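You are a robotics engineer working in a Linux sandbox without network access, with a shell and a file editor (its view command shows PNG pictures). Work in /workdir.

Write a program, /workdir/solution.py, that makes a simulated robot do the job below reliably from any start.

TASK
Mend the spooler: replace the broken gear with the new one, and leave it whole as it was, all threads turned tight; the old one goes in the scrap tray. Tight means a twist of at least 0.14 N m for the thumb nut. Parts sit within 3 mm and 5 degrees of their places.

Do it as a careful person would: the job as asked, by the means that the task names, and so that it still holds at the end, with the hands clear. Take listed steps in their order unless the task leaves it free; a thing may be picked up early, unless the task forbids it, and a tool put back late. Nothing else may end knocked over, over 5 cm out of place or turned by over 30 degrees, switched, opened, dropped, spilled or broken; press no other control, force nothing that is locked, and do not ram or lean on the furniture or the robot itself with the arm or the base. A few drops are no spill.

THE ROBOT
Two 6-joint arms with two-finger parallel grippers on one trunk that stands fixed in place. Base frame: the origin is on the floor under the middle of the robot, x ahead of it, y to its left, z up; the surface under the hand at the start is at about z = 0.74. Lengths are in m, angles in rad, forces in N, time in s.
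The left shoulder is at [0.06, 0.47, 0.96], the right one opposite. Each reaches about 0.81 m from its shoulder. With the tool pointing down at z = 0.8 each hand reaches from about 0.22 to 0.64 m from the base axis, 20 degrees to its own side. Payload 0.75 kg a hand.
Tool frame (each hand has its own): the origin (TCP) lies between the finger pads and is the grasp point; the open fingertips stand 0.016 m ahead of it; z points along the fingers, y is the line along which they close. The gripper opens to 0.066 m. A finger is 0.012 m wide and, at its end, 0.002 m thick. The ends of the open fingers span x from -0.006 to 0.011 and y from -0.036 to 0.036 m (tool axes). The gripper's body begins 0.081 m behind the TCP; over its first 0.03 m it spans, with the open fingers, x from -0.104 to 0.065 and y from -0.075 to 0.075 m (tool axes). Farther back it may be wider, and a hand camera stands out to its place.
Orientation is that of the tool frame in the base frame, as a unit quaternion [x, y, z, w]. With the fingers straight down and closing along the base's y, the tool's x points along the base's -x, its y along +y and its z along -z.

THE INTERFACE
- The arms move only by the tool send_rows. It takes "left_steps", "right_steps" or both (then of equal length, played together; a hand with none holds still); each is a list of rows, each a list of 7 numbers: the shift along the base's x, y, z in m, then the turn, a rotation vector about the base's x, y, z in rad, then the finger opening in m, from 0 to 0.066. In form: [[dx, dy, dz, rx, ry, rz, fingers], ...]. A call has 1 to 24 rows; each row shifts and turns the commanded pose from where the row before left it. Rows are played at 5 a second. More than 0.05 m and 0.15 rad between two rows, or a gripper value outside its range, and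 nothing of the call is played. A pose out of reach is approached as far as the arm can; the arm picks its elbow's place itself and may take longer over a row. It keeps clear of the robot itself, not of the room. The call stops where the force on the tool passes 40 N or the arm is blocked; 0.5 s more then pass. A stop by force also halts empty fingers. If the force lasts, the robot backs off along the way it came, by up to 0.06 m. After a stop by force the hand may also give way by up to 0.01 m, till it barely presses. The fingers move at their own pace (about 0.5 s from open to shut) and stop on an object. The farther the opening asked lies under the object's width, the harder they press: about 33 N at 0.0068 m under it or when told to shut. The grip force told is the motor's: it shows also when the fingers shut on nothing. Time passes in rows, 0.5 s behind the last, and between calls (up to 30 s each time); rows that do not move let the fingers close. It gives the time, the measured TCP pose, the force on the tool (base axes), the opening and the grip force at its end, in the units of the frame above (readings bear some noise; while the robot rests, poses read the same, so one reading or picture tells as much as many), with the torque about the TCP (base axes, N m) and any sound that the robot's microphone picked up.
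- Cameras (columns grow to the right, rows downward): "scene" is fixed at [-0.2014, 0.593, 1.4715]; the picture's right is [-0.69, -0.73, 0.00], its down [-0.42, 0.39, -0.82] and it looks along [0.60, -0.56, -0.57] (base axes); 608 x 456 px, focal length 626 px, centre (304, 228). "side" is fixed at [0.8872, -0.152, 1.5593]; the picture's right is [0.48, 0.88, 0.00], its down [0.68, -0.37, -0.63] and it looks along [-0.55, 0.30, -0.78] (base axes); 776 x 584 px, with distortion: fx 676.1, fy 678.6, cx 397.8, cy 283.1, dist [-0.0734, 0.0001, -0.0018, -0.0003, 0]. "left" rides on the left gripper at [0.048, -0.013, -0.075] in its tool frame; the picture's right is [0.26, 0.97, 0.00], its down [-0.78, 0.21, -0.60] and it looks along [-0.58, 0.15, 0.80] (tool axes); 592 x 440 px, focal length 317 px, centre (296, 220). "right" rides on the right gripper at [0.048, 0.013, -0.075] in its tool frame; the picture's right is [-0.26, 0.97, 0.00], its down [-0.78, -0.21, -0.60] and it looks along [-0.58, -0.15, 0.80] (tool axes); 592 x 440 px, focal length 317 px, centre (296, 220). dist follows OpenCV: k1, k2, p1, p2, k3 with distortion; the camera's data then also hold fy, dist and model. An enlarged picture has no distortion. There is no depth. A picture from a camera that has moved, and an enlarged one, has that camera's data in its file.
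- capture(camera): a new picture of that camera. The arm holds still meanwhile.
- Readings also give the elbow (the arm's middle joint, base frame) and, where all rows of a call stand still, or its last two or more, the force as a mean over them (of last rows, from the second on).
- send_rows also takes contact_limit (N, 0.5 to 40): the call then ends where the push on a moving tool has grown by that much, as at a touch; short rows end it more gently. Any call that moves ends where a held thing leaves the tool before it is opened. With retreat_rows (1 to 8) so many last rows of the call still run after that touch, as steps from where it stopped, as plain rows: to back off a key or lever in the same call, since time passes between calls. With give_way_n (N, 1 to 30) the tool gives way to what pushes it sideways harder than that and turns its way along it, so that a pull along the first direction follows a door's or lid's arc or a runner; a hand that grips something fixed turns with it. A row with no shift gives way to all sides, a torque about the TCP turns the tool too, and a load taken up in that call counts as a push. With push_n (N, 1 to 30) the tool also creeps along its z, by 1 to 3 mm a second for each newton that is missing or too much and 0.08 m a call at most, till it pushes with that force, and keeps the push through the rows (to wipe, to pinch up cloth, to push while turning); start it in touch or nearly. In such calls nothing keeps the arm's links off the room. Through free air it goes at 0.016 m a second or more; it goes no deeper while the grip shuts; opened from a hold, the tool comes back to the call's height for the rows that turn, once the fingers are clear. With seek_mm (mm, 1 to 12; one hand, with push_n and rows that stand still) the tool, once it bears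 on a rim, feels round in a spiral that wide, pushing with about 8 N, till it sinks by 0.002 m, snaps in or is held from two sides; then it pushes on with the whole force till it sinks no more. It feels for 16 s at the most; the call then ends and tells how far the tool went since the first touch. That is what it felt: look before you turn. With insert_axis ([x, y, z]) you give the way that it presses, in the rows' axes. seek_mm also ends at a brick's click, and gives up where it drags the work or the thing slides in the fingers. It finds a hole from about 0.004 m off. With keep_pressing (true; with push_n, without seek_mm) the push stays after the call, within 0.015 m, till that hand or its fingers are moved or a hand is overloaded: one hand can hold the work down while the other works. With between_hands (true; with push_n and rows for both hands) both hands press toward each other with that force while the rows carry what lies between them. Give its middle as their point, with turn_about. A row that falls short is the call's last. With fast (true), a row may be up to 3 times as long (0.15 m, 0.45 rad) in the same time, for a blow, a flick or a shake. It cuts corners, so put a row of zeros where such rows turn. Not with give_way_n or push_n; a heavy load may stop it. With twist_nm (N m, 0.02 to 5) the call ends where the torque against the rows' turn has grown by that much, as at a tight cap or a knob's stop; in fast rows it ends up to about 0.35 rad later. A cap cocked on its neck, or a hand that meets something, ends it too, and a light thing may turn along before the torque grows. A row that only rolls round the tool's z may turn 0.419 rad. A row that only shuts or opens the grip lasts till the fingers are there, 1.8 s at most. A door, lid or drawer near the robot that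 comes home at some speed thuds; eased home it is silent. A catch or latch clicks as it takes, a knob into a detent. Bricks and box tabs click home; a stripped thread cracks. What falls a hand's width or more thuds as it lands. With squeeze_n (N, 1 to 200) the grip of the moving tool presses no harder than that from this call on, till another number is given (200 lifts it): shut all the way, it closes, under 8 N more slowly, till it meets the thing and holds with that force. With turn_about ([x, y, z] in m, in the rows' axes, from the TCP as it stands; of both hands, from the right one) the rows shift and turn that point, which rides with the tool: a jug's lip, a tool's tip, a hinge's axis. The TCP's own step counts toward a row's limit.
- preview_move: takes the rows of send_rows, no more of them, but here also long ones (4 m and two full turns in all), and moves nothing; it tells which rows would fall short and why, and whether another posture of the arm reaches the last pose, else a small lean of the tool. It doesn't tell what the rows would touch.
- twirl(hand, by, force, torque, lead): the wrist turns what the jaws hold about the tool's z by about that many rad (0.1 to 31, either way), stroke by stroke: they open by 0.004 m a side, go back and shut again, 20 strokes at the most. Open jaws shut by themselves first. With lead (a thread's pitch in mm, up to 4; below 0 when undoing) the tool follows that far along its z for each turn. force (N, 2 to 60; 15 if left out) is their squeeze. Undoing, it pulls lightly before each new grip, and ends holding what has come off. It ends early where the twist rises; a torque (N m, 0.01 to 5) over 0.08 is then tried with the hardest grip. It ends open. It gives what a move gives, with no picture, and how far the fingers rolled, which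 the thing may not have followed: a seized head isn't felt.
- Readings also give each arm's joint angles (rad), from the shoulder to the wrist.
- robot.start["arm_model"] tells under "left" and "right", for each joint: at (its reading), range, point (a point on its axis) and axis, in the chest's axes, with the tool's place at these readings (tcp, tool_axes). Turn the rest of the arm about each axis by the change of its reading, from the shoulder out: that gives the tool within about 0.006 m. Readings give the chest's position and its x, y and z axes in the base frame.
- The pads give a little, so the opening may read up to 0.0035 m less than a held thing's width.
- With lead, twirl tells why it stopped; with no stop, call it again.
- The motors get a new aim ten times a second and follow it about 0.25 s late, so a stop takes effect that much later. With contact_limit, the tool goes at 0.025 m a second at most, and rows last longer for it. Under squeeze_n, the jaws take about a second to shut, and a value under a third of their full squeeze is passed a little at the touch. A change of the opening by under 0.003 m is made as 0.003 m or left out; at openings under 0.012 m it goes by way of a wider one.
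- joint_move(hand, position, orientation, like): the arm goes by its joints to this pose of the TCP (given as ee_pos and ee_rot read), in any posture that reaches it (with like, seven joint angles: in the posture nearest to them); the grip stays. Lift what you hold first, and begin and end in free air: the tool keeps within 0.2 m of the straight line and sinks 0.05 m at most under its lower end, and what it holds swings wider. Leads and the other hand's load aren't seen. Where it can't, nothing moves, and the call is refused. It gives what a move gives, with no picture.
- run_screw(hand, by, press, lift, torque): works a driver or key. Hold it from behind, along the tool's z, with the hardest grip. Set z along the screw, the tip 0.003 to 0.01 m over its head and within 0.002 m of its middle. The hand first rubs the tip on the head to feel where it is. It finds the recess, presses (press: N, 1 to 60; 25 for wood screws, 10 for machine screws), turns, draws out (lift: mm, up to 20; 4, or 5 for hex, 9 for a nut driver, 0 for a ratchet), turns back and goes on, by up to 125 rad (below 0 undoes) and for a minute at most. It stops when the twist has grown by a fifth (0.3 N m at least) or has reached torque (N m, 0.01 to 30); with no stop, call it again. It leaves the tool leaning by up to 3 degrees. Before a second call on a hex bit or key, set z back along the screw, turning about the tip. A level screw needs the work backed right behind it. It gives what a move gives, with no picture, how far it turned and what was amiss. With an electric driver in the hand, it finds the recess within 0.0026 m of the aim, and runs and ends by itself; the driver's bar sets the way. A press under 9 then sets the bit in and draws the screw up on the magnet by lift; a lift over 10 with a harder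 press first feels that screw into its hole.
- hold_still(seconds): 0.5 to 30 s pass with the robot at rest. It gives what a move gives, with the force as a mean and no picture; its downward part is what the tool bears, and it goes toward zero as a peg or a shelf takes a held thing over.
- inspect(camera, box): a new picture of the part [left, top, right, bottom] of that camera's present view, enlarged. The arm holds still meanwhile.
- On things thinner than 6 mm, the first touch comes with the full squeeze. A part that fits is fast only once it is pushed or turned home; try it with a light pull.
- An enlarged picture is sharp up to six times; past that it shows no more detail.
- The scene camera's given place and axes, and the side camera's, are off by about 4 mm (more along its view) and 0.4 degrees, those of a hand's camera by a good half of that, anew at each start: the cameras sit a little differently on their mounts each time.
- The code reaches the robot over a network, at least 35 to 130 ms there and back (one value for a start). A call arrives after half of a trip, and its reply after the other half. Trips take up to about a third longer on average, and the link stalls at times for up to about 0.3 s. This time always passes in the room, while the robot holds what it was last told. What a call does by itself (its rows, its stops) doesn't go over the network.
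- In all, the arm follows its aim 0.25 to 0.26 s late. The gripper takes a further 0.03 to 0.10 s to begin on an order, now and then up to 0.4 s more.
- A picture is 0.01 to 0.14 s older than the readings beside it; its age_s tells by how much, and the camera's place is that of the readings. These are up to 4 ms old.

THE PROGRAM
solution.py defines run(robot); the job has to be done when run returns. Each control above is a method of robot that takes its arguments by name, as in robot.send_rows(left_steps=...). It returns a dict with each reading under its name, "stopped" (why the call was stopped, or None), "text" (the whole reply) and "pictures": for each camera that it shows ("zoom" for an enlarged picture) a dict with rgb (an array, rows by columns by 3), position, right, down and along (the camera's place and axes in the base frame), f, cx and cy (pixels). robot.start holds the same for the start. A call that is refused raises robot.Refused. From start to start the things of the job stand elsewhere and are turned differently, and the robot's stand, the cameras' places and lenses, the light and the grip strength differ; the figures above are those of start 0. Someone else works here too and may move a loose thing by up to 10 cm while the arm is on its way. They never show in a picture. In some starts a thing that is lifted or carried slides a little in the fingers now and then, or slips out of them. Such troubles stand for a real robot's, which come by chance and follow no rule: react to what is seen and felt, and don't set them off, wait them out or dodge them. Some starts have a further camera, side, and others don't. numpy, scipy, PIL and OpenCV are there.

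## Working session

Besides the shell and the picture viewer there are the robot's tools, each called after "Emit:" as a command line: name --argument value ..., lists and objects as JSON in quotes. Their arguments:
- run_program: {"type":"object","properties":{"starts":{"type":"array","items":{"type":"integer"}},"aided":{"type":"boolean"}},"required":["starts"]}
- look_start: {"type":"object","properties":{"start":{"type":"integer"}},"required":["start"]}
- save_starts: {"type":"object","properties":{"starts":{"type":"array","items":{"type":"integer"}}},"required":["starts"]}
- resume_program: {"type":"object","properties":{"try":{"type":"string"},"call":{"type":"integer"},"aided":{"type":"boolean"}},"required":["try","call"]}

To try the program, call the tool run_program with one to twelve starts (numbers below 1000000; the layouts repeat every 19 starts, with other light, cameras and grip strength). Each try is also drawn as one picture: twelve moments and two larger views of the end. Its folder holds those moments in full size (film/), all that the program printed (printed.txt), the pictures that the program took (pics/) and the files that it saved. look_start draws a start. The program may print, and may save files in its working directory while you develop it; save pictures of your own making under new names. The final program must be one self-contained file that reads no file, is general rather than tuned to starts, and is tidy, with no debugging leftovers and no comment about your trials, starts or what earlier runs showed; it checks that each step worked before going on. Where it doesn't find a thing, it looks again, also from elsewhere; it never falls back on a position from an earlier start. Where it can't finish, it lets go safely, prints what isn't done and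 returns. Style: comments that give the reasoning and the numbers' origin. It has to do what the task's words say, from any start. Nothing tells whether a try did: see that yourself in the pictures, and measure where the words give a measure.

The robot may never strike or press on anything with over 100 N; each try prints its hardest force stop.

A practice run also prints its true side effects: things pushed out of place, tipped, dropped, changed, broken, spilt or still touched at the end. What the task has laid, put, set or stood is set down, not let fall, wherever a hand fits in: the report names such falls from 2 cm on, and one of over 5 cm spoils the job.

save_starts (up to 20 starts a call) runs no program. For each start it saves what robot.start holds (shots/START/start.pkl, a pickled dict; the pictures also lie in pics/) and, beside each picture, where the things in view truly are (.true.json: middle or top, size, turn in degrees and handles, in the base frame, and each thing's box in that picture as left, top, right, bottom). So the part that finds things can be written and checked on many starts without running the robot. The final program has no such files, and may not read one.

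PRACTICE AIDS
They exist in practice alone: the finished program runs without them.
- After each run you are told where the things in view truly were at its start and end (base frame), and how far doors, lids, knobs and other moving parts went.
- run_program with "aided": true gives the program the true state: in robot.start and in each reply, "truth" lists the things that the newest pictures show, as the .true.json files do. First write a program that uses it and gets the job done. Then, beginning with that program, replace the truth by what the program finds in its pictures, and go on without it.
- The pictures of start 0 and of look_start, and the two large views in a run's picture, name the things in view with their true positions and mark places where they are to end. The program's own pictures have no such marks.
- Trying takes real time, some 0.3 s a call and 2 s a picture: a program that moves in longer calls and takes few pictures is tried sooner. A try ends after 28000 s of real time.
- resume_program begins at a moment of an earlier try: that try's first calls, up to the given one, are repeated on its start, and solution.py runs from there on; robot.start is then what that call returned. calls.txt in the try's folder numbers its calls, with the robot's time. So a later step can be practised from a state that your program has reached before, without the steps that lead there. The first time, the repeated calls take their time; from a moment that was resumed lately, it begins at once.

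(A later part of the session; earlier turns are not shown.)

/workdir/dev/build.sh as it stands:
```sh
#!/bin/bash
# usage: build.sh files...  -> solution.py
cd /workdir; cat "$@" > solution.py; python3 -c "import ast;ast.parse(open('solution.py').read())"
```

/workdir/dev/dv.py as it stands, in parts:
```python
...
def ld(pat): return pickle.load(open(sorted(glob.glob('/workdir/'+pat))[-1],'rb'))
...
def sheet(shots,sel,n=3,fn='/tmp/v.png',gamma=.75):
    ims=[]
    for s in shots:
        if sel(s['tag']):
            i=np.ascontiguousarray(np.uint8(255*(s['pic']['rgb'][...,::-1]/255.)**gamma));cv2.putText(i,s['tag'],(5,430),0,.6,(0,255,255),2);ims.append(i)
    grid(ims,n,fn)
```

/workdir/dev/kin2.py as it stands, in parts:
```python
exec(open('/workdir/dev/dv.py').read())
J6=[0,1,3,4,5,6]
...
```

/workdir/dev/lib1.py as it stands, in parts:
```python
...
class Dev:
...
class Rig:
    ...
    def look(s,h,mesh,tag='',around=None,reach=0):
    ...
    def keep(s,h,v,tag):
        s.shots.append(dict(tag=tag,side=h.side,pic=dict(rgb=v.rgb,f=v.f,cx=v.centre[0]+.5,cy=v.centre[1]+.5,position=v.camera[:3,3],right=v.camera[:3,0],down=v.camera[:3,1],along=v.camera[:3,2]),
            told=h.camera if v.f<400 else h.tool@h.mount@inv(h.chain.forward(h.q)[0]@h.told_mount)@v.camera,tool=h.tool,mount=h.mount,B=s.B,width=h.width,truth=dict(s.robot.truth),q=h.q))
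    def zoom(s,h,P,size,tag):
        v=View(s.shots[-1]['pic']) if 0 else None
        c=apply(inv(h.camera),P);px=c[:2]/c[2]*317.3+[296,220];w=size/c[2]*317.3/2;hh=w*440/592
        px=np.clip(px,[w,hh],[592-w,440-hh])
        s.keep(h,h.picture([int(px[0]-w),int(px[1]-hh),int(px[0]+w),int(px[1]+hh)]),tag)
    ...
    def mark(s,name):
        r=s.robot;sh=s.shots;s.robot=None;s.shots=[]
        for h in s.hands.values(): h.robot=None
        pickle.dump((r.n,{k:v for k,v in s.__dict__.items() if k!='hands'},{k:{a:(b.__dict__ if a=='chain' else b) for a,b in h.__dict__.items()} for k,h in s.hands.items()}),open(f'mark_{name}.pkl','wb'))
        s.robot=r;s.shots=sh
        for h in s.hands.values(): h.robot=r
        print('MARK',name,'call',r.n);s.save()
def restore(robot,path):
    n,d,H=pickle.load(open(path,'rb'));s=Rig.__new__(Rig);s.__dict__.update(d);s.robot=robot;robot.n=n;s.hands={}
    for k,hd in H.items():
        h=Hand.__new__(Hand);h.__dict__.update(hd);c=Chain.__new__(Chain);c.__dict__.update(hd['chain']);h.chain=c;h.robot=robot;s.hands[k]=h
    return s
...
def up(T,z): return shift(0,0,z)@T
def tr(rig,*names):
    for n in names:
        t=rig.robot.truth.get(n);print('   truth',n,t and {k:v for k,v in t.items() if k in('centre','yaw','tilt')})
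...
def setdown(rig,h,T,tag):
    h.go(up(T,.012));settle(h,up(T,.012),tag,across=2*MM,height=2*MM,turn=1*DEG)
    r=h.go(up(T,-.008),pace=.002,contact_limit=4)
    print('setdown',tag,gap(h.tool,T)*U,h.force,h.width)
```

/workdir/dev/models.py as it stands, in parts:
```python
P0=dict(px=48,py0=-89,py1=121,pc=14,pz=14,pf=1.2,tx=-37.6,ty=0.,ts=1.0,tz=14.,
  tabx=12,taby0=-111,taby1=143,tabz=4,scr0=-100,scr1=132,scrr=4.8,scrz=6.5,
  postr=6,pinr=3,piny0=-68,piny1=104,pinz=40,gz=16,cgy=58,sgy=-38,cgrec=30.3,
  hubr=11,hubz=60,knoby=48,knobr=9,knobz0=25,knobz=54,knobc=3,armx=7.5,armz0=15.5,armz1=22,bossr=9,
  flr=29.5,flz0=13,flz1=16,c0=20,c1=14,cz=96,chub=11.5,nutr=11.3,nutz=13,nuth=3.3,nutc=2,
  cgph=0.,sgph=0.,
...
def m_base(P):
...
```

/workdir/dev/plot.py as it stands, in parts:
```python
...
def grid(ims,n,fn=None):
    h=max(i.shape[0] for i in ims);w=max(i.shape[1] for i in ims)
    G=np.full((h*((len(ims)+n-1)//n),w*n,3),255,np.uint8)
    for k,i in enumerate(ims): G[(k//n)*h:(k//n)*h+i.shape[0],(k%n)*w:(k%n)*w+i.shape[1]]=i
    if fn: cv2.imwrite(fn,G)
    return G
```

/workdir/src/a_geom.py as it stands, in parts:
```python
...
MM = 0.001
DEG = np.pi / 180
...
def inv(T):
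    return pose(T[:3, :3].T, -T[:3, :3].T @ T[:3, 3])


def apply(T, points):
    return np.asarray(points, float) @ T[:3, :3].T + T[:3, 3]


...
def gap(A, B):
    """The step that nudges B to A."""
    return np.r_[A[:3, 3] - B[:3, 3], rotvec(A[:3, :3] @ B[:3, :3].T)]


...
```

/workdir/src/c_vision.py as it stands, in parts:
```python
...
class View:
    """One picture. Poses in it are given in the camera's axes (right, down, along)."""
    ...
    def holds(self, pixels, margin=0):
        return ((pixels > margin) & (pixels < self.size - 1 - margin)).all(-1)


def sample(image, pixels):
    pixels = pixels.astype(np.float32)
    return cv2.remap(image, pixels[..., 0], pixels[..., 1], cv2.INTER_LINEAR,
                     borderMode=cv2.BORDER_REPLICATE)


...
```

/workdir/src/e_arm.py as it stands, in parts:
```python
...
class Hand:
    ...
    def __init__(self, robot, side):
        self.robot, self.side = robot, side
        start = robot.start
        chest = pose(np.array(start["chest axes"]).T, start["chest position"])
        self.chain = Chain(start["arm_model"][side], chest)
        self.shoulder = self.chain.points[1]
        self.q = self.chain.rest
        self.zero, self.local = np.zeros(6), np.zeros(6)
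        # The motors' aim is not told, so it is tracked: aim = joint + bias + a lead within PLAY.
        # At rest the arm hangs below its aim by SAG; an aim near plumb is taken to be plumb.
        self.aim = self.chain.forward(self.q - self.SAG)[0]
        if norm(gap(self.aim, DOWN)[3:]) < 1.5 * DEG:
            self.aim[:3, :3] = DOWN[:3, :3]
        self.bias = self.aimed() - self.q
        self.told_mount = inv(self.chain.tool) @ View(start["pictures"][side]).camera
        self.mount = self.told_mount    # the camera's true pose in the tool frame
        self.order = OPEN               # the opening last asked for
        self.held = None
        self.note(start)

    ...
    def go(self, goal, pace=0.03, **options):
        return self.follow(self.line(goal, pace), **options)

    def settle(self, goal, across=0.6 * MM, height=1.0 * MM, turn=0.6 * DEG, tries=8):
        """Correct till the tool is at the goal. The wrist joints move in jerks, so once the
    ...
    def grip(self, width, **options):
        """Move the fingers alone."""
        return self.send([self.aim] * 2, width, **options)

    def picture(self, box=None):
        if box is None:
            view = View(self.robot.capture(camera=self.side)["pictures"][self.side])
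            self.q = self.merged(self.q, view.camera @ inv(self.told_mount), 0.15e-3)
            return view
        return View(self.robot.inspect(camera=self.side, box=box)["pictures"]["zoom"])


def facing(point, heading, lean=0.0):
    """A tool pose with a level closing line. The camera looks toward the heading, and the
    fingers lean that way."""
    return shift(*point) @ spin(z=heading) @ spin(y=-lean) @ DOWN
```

View /tmp/v.png

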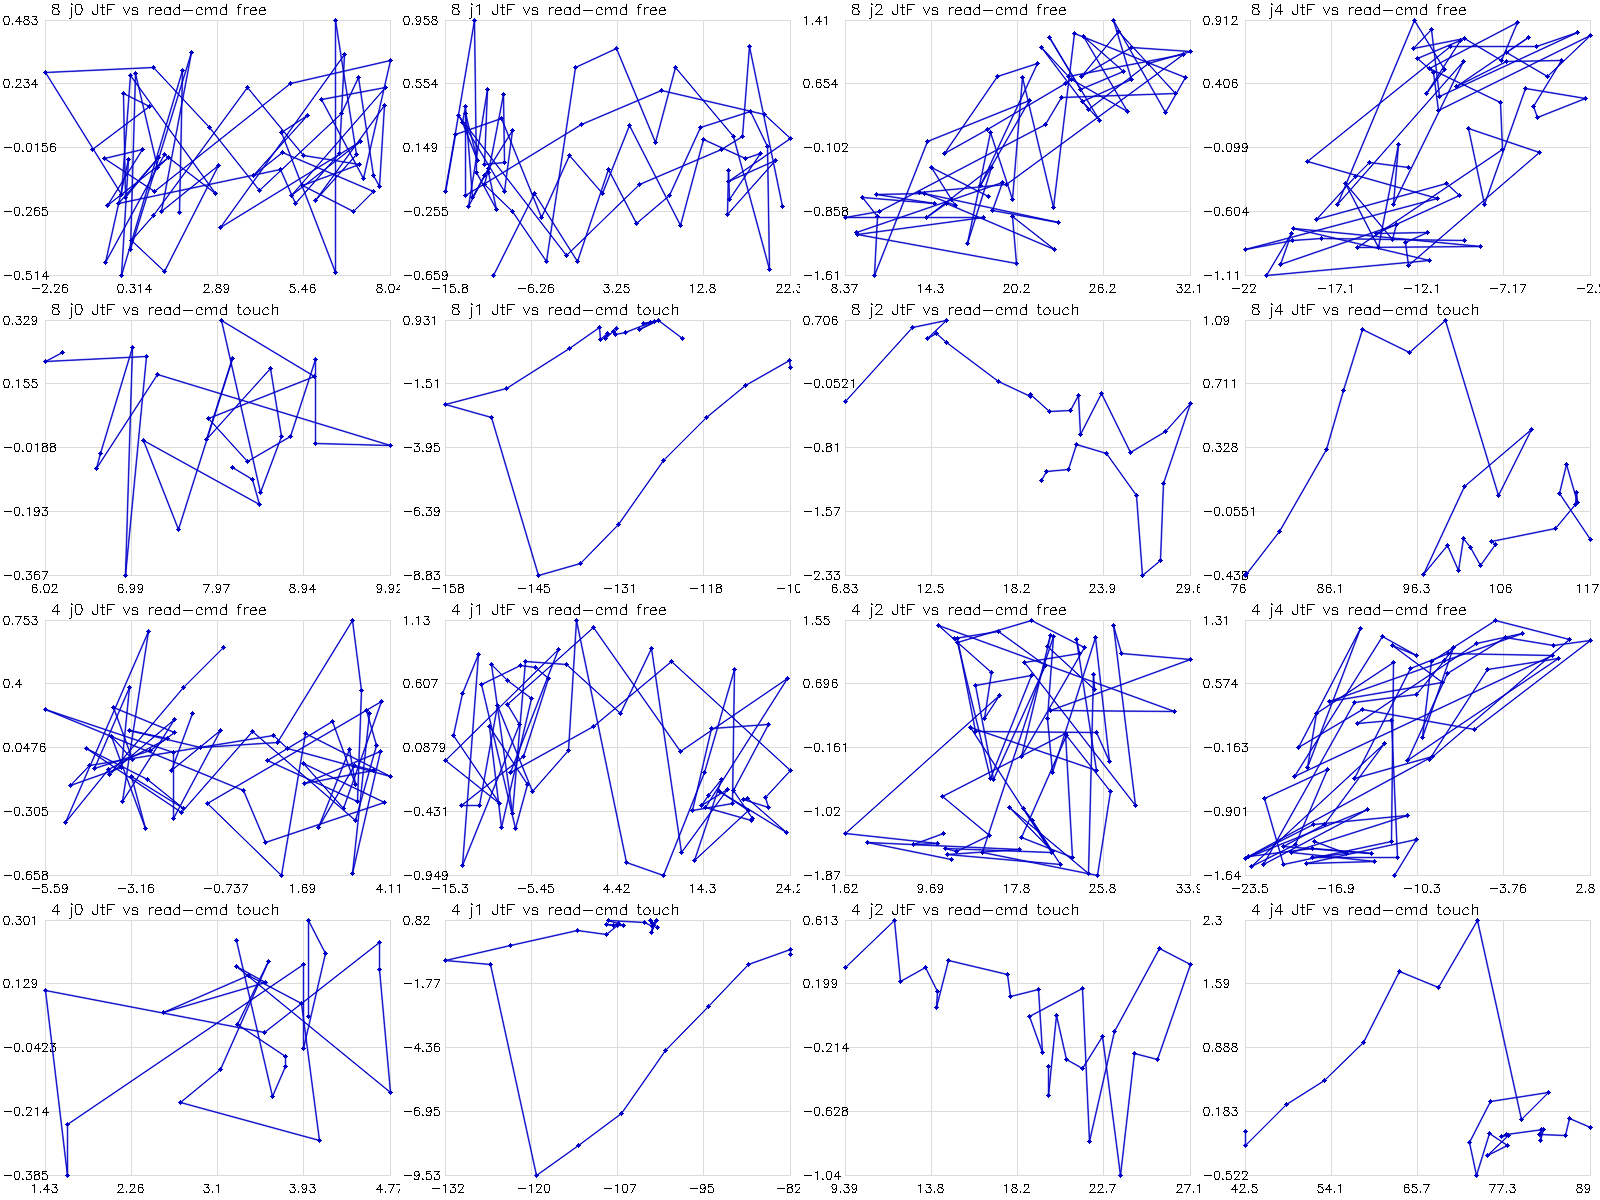

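```bash
cd /workdir; cat dev/rect.py; cat > /tmp/a.py <<'E'
exec(open('/workdir/dev/dv.py').read())
ims=[]
for st in (0,1,3,6,8,9,12,15,16,17):
    s=pickle.load(open(f'shots/{st}/start.pkl','rb'))
    xs=np.arange(0.9,-0.0,-.0025);ys=np.arange(0.7,-0.7,-.0025)
    G=np.stack([*np.meshgrid(xs,ys,indexing='ij'),np.full((len(xs),len(ys)),.74)],-1)
    best=np.zeros(G.shape,np.uint8);bs=np.full(G.shape[:2],-1e9)
    for k,p in s['pictures'].items():
        v=View(p);c=apply(inv(v.camera),G);u=c[...,:2]/c[...,2:]
        if 'dist' in p: r2=(u**2).sum(-1,keepdims=True);u=u*(1+p['dist'][0]*np.minimum(r2,1))
        px=u*v.f+v.centre;ok=v.holds(px)&(c[...,2]>0);im=sample(v.rgb,px)
        f=im.astype(float);sc=np.where(ok,(f[...,2]-f[...,0])/(f.sum(-1)+60)*10+(f.sum(-1)>120),-1e9)
        m=sc>bs;best[m]=im[m];bs[m]=sc[m]
    im=np.ascontiguousarray(best[...,::-1])
    for x in np.arange(0,.91,.1):
        for y in np.arange(-.7,.71,.1): cv2.circle(im,(int((.7-y)/.0025),int((.9-x)/.0025)),1,(0,0,255),-1)
    for sy in(.47,-.47): cv2.circle(im,(int((.7-sy)/.0025),int((.9-.06)/.0025)),int(.58/.0025),(0,255,255),1)
    cv2.putText(im,str(st),(5,20),0,.7,(0,255,0),2);ims.append(im)
grid(ims[:9],3,'/tmp/v.png')
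E
python3 /tmp/a.py
```

```text
import sys,glob,pickle;sys.path.insert(0,'/workdir/dev')
from plot import *
from lib0 import *
def rectify(p,T,z,xr=(-.06,.06),yr=(-.125,.155),s=6000,gridmm=10):
    # T: camera pose in the object frame. picture: columns = y, rows = x
    Y,X=np.meshgrid(np.arange(yr[0],yr[1],1/s),np.arange(xr[0],xr[1],1/s))
    u=proj(p,T,np.c_[X.ravel(),Y.ravel(),np.full(X.size,z)]).reshape(*X.shape,2).astype(np.float32)
    im=cv2.remap(p['rgb'][...,::-1],u[...,0]-.5,u[...,1]-.5,cv2.INTER_CUBIC)
    im=np.clip(255*(im/255.)**0.75,0,255).astype(np.uint8)
    ov=im.copy()
    for v in range(-300,300,gridmm):
        c=int(round((v/1000-yr[0])*s));r=int(round((v/1000-xr[0])*s))
        cv2.line(ov,(c,0),(c,9999),(0,255,255));cv2.line(ov,(0,r),(9999,r),(0,255,255))
        cv2.putText(im,str(v),(c+2,10),0,0.35,(0,0,0));cv2.putText(im,str(v),(0,r-2),0,0.35,(0,0,0))
    return cv2.addWeighted(im,0.75,ov,0.25,0)
def fixed_views():
    out=[]
    for st,k,px in ((1,0,(229,213)),(15,0,(221,187)),(4,0,(232,177)),(15,4,(277,171)),(4,4,(268,190)),(14,0,(247,173))):
        tr,S=pickle.load(open(f'/workdir/runs/008_start{st}/shots.pkl','rb'));p=S[k]
        O=np.array(tr['thumb nut']['centre']);O[2]=0.74
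        T=camT(p);T[:3,3]-=O
        u=(np.array(px)+.5)*p['rgb'].shape[1]/500
        d=T[:3,:3]@np.r_[(u-[p['cx'],p['cy']])/p['f'],1];d/=np.linalg.norm(d)
        N=np.array([0,0,0.049]);T[:3,3]=N-d*np.linalg.norm(N-T[:3,3])
        out.append((p,T,S[k:k+4]))
    return out
def side_T(T):
    # frame whose z=0 plane is the object's x=0 plane; columns = y, rows = -z
    M=np.eye(4);M[:3,:3]=np.array([[0,0,-1],[0,1,0],[1,0,0.]])
    return M@T
```

View /tmp/v.png

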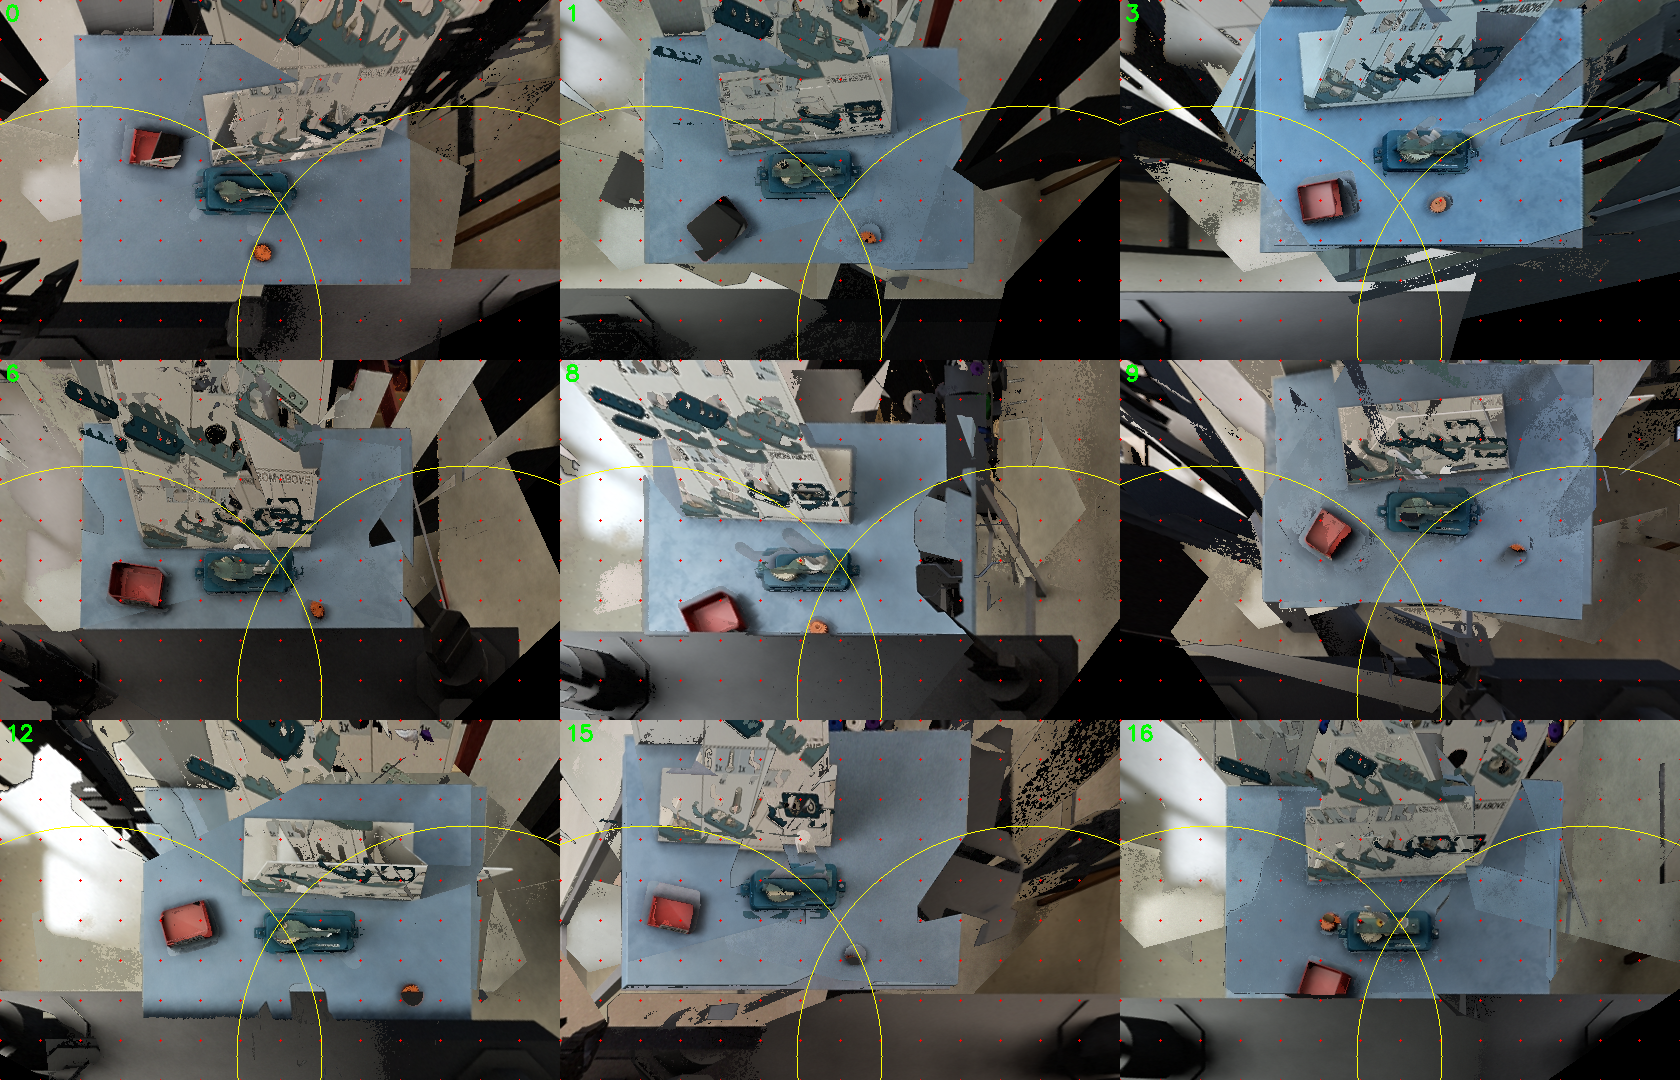

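```bash
cd /workdir; cat > dev/exp5.py <<'E'
def run(robot):
    robot=Dev(robot);rig=restore(robot,'/workdir/runs/013_start8/mark_undone.pkl');h=rig.hands['left'];P=lambda x,y,z:apply(rig.B,np.array([x,y,z])*MM)
    base=m_base(P0)
    h.go(facing(P(0,0,100),-50*DEG));h.go(facing(P(0,0,100),-50*DEG),rest=1);rig.look(h,base,'nut held');rig.zoom(h,apply(h.tool,[0,0,.012]),.05,'nut held z')
    D=facing(P(-90,40,13.5),-60*DEG);h.go(up(D,.086));setdown(rig,h,D,'nut');h.grip(.035);h.go(up(D,.04),pace=.01);rig.keep(h,h.picture(),'nut down');tr(rig,'thumb nut')
    rig.zoom(h,P(-90,40,6),.05,'nut down z')
    h.go(up(D,.10),width=.05)
    G=facing(P(0,14,46.5),-90*DEG);h.go(up(G,.07));h.go(up(G,.03));settle(h,up(G,.03),'pre cover');rig.look(h,base,'pre cover');rig.zoom(h,P(0,0,38),.04,'stud z')
    G=facing(P(0,14,46.5),-90*DEG);h.go(G,pace=.01);settle(h,G,'cover');rig.look(h,base,'at cover')
    G=facing(P(0,14,46.5),-90*DEG);settle(h,G,'cover')
    h.grip(0);print('grip',h.width,gap(h.tool,G)*U,h.force);G=h.tool
    for z in (.004,.008,.012,.018,.03):
        h.go(up(G,z),pace=.003,pressing=True);print('lift',z,gap(h.tool,G)*U,h.force,h.width);rig.keep(h,h.picture(),f'cover {z}');tr(rig,'gear cover','crank gear','spindle gear')
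    D=facing(P(20,290,16.5),-90*DEG);h.go(up(G,.05));h.go(up(D,.08));rig.keep(h,h.picture(),'cover carried');setdown(rig,h,D,'cover');h.grip(.05);h.go(up(D,.08),pace=.02,width=.066);rig.keep(h,h.picture(),'cover down');tr(rig,'gear cover')
    h.go(facing(P(20,290,120),0));rig.keep(h,h.picture(),'cover down2')
    h.go(facing(P(0,290,150),-45*DEG));rig.keep(h,h.picture(),'cover down3')
    rig.mark('cover')
    G=facing(P(0,0,16.5+17.5),-90*DEG);h.go(up(G,.1));h.go(up(G,.035));settle(h,up(G,.035),'pre old');rig.look(h,base,'pre old');rig.zoom(h,P(0,0,28),.07,'old z')
    G=facing(P(0,0,16.5+17.5),-90*DEG);h.go(G,pace=.01);settle(h,G,'old');rig.look(h,base,'at old')
    h.grip(0);print('grip',h.width,gap(h.tool,G)*U,h.force);G=h.tool
    for z in (.004,.008,.012,.02,.035):
        h.go(up(G,z),pace=.003,pressing=True);print('lift',z,gap(h.tool,G)*U,h.force,h.width);rig.keep(h,h.picture(),f'old {z}');tr(rig,'broken gear')
    t=robot.truth['scrap tray']['centre'];D=facing([t[0],t[1],.744+.018],-66*DEG);h.go(up(G,.09));h.go(up(D,.10));setdown(rig,h,D,'old');h.grip(.055);h.go(up(D,.08),pace=.02);rig.keep(h,h.picture(),'old down');tr(rig,'broken gear')
    h.go(up(D,.13),width=.066)
    for k,(p,hd,ln) in enumerate([((0,15,120),0,0),((0,-10,90),-45,0),((0,20,80),-90,10),((-20,15,60),0,35),((0,15,130),-130,0),((0,60,90),-20,0),((0,60,70),-90,35)]):
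        h.go(facing(P(*p),hd*DEG,ln*DEG),rest=1);rig.look(h,base,f'bare{k}')
        for y in (-45,0,70): rig.zoom(h,P(0,y,30),.09 if y else .06,f'bare{k} z{y}')
    h.go(facing(P(0,0,120),-60*DEG))
    rig.mark('bare')
E
dev/build.sh src/a_geom.py src/b_mesh.py src/c_vision.py dev/models.py src/e_arm.py dev/lib1.py dev/exp5.py
```

```text
(no output)
```

Emit:
resume_program --try "013_start8" --call 141 --aided true

```text
start 8: the program ran to its end; ended at 302 s after 133 calls; force stops 0; side effects: none; picture: runs/014_start8/film.png
truly, at the start (base frame, m): crank gear middle [0.37, 0.122, 0.773], turned -90.0 degrees; spindle gear middle [0.37, 0.026, 0.773], turned -90.0 degrees; new gear middle [0.225, 0.051, 0.746], turned -61.0 degrees; gear cover middle [0.37, 0.082, 0.773], turned -90.0 degrees; thumb nut middle [0.37, 0.064, 0.782], turned -90.0 degrees; spooler crank middle [0.37, 0.145, 0.805], turned -90.0 degrees; winding cone middle [0.37, 0.026, 0.826], turned -90.0 degrees; broken gear middle [0.37, 0.064, 0.762], turned -82.0 degrees; scrap tray top [0.244, 0.302, 0.744], turned -66.0 degrees; leaflet middle [0.589, 0.182, 0.873], turned -92.0 degrees; scrap tray middle [0.244, 0.302, 0.755], turned -66.0 degrees
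truly, at the end (base frame, m): crank gear middle [0.37, 0.122, 0.773], turned -89.0 degrees; spindle gear middle [0.37, 0.026, 0.773], turned -90.0 degrees; new gear middle [0.225, 0.051, 0.746], turned -61.0 degrees; gear cover middle [0.392, 0.358, 0.743], turned -90.0 degrees; thumb nut middle [0.279, 0.108, 0.746], turned -70.0 degrees; spooler crank middle [0.28, 0.198, 0.762], turned -91.0 degrees; winding cone middle [0.261, -0.035, 0.788], turned -90.0 degrees; broken gear middle [0.247, 0.302, 0.75], turned -58.0 degrees; scrap tray top [0.249, 0.304, 0.744], turned -65.0 degrees; leaflet middle [0.589, 0.182, 0.873], turned -92.0 degrees; scrap tray middle [0.249, 0.304, 0.755], turned -65.0 degrees
22, 0.773], 'yaw': -89.0, 'tilt': 0}
   truth spindle gear {'centre': [0.37, 0.026, 0.773], 'yaw': -90.0, 'tilt': 0}
settle cover True 0 [-0.57 -0.69 -0.01  0.4   0.11  0.01]
   [188] stopped: stopped in row 9 (left hand): the force on the tool changed by as much as was asked; the commanded pose now lies on the row's line, as far along as the tool got
setdown cover [ 0.73 -0.3  -0.5  -0.36 -0.03  0.01] [-1.7  0.2  3.9] 0.0328
   truth gear cover {'centre': [0.392, 0.358, 0.743], 'yaw': -90.0, 'tilt': 0}
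MARK cover call 195
settle pre old False 8 [ 0.89 -0.03  0.96 -0.2  -0.13  0.3 ]
look pre old sup 0.57 655 innov [ 0.11  0.24 -0.07  0.01 -0.08  0.04]
settle old False 8 [-0.37 -0.71  1.68 -0.12 -0.06 -0.19]
look at old sup 0.53 508 innov [-0.65 -0.05  0.19 -0.01 -0.03  0.04]
grip 0.0416 [-0.41  1.67 -2.21  0.29  0.27  0.22] [ 0.19 -0.16  3.49]
lift 0.004 [-0.15  0.36  0.23  0.18 -0.09  0.14] [ 3.1 -3.3 -3. ] 0.0416
   truth broken gear {'centre': [0.37, 0.064, 0.762], 'yaw': -82.0, 'tilt': 1}
lift 0.008 [-0.24  0.4   2.8   0.15 -0.01  0.13] [ 5.3 -6.6 -3.2] 0.0416
   truth broken gear {'centre': [0.37, 0.064, 0.765], 'yaw': -82.0, 'tilt': 1}
lift 0.012 [-0.24  0.32  7.3   0.27  0.08  0.06] [ 3.  -3.6 -2.8] 0.0416
   truth broken gear {'centre': [0.37, 0.064, 0.769], 'yaw': -82.0, 'tilt': 1}
lift 0.02 [-1.4   1.93 14.3   0.65  0.47  0.18] [ 2.2 -3.5 -2.1] 0.0416
   truth broken gear {'centre': [0.368, 0.066, 0.776], 'yaw': -82.0, 'tilt': 1}
lift 0.035 [-1.86  1.47 30.58  0.79  0.49 -0.06] [ 1.4 -1.5 -1.1] 0.0416
   truth broken gear {'centre': [0.368, 0.064, 0.794], 'yaw': -82.0, 'tilt': 1}
settle old True 1 [ 0.23 -1.17  1.63  0.34  0.18 -0.48]
   [233] stopped: stopped in row 9 (left hand): the force on the tool changed by as much as was asked; the commanded pose now lies on the row's line, as far along as the tool got
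setdown old [-1.29  2.14 -2.53  0.05  0.26 -0.11] [-0.5  1.6  1.7] 0.0416
   truth broken gear {'centre': [0.247, 0.302, 0.75], 'yaw': -58.0, 'tilt': 0}
look bare0 sup 0.46 477 innov [-0.09 -0.34 -0.33 -0.    0.16 -0.05]
look bare1 sup 0.52 600 innov [-0.06 -0.03 -0.17 -0.04  0.05  0.09]
look bare2 sup 0.56 634 innov [-0.19 -0.04 -0.12  0.01 -0.07 -0.14]
look bare3 sup 0.43 274 innov [-1.27 -0.37 -1.12 -0.18 -0.09 -0.05]
look bare4 sup 0.54 654 innov [ 0.42  0.51 -0.42 -0.    0.02 -0.01]
look bare5 sup 0.51 448 innov [ 0.42 -0.55 -0.16 -0.02  0.1   0.01]
look bare6 sup 0.49 480 innov [-0.65 -0.63  0.   -0.06  0.11 -0.21]
MARK bare call 274
```

```bash
cd /workdir; head -40 runs/014_start8/printed.txt | cut -c1-200; python3 - <<'E'
exec(open('/workdir/dev/dv.py').read())
S=ld('runs/014_start8/shots.pkl')
sheet(S,lambda t:t in('nut held','nut down z','stud z','at cover','cover 0.03','cover carried','cover down','cover down2','cover down3','old z','old 0.035','old down'))
sheet(S,lambda t:t[:5] in('bare0','bare2','bare3'),4,'/tmp/w.png')
E
```

```text
look nut held sup 0.51 537 innov [-0.14 -0.02 -0.41  0.03 -0.01  0.02]
settle nut True 0 [ 0.8   0.31 -0.07  0.15  0.17  0.11]
   [148] stopped: stopped in row 6 (left hand): the force on the tool changed by as much as was asked; the commanded pose now lies on the row's line, as far along as the tool got
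setdown nut [-1.53  2.29  3.18  0.43  0.14 -0.2 ] [-1.5  0.7  1.9] 0.0204
   truth thumb nut {'centre': [0.279, 0.108, 0.746], 'yaw': -70.0, 'tilt': 0}
settle pre cover True 4 [-0.03  0.16 -0.63 -0.01 -0.16  0.2 ]
look pre cover sup 0.48 485 innov [-0.43  0.01  0.27  0.12 -0.05 -0.15]
settle cover False 8 [ 0.85 -0.99  0.86 -0.14 -0.04 -0.22]
look at cover sup 0.47 440 innov [-0.41 -0.29  0.13  0.04  0.04 -0.02]
settle cover True 1 [-0.14 -0.18 -0.18  0.    0.04 -0.17]
grip 0.0328 [-0.43 -1.12  1.55 -0.07  0.03  0.02] [-0.41  0.9  -0.31]
lift 0.004 [0.03 0.21 2.02 0.02 0.01 0.01] [ 1.7 -2.4 -2.3] 0.0328
   truth gear cover {'centre': [0.37, 0.082, 0.777], 'yaw': -90.0, 'tilt': 0}
   truth crank gear {'centre': [0.37, 0.122, 0.773], 'yaw': -89.0, 'tilt': 0}
   truth spindle gear {'centre': [0.37, 0.026, 0.773], 'yaw': -90.0, 'tilt': 0}
lift 0.008 [-0.3   0.53  5.59  0.1   0.03  0.01] [ 1.1 -0.7 -2.4] 0.0328
   truth gear cover {'centre': [0.37, 0.082, 0.78], 'yaw': -90.0, 'tilt': 0}
   truth crank gear {'centre': [0.37, 0.122, 0.773], 'yaw': -89.0, 'tilt': 0}
   truth spindle gear {'centre': [0.37, 0.026, 0.773], 'yaw': -90.0, 'tilt': 0}
lift 0.012 [-0.77  0.58  9.11  0.13  0.09 -0.07] [ 1.1 -0.8 -3.3] 0.0328
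   truth gear cover {'centre': [0.369, 0.082, 0.784], 'yaw': -90.0, 'tilt': 0}
   truth crank gear {'centre': [0.37, 0.122, 0.773], 'yaw': -89.0, 'tilt': 0}
   truth spindle gear {'centre': [0.37, 0.026, 0.773], 'yaw': -90.0, 'tilt': 0}
lift 0.018 [-0.76  0.79 14.22  0.24  0.11 -0.37] [ 0.9 -0.1 -1.8] 0.0328
   truth gear cover {'centre': [0.369, 0.082, 0.789], 'yaw': -91.0, 'tilt': 0}
   truth crank gear {'centre': [0.37, 0.122, 0.773], 'yaw': -89.0, 'tilt': 0}
   truth spindle gear {'centre': [0.37, 0.026, 0.773], 'yaw': -90.0, 'tilt': 0}
lift 0.03 [-0.76 -0.08 28.06  0.24  0.16 -0.17] [ 0.8 -0.7 -2. ] 0.0328
   truth gear cover {'centre': [0.369, 0.081, 0.802], 'yaw': -90.0, 'tilt': 0}
   truth crank gear {'centre': [0.37, 0.122, 0.773], 'yaw': -89.0, 'tilt': 0}
   truth spindle gear {'centre': [0.37, 0.026, 0.773], 'yaw': -90.0, 'tilt': 0}
settle cover True 0 [-0.57 -0.69 -0.01  0.4   0.11  0.01]
   [188] stopped: stopped in row 9 (left hand): the force on the tool changed by as much as was asked; the commanded pose now lies on the row's line, as far along as the tool got
setdown cover [ 0.73 -0.3  -0.5  -0.36 -0.03  0.01] [-1.7  0.2  3.9] 0.0328
   truth gear cover {'centre': [0.392, 0.358, 0.743], 'yaw': -90.0, 'tilt': 0}
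MARK cover call 195
settle pre old False 8 [ 0.89 -0.03  0.96 -0.2  -0.13  0.3 ]
look pre old sup 0.57 655 innov [ 0.11  0.24 -0.07  0.01 -0.08  0.04]
settle old False 8 [-0.37 -0.71  1.68 -0.12 -0.06 -0.19]
look at old sup 0.53 508 innov [-0.65 -0.05  0.19 -0.01 -0.03  0.04]
```

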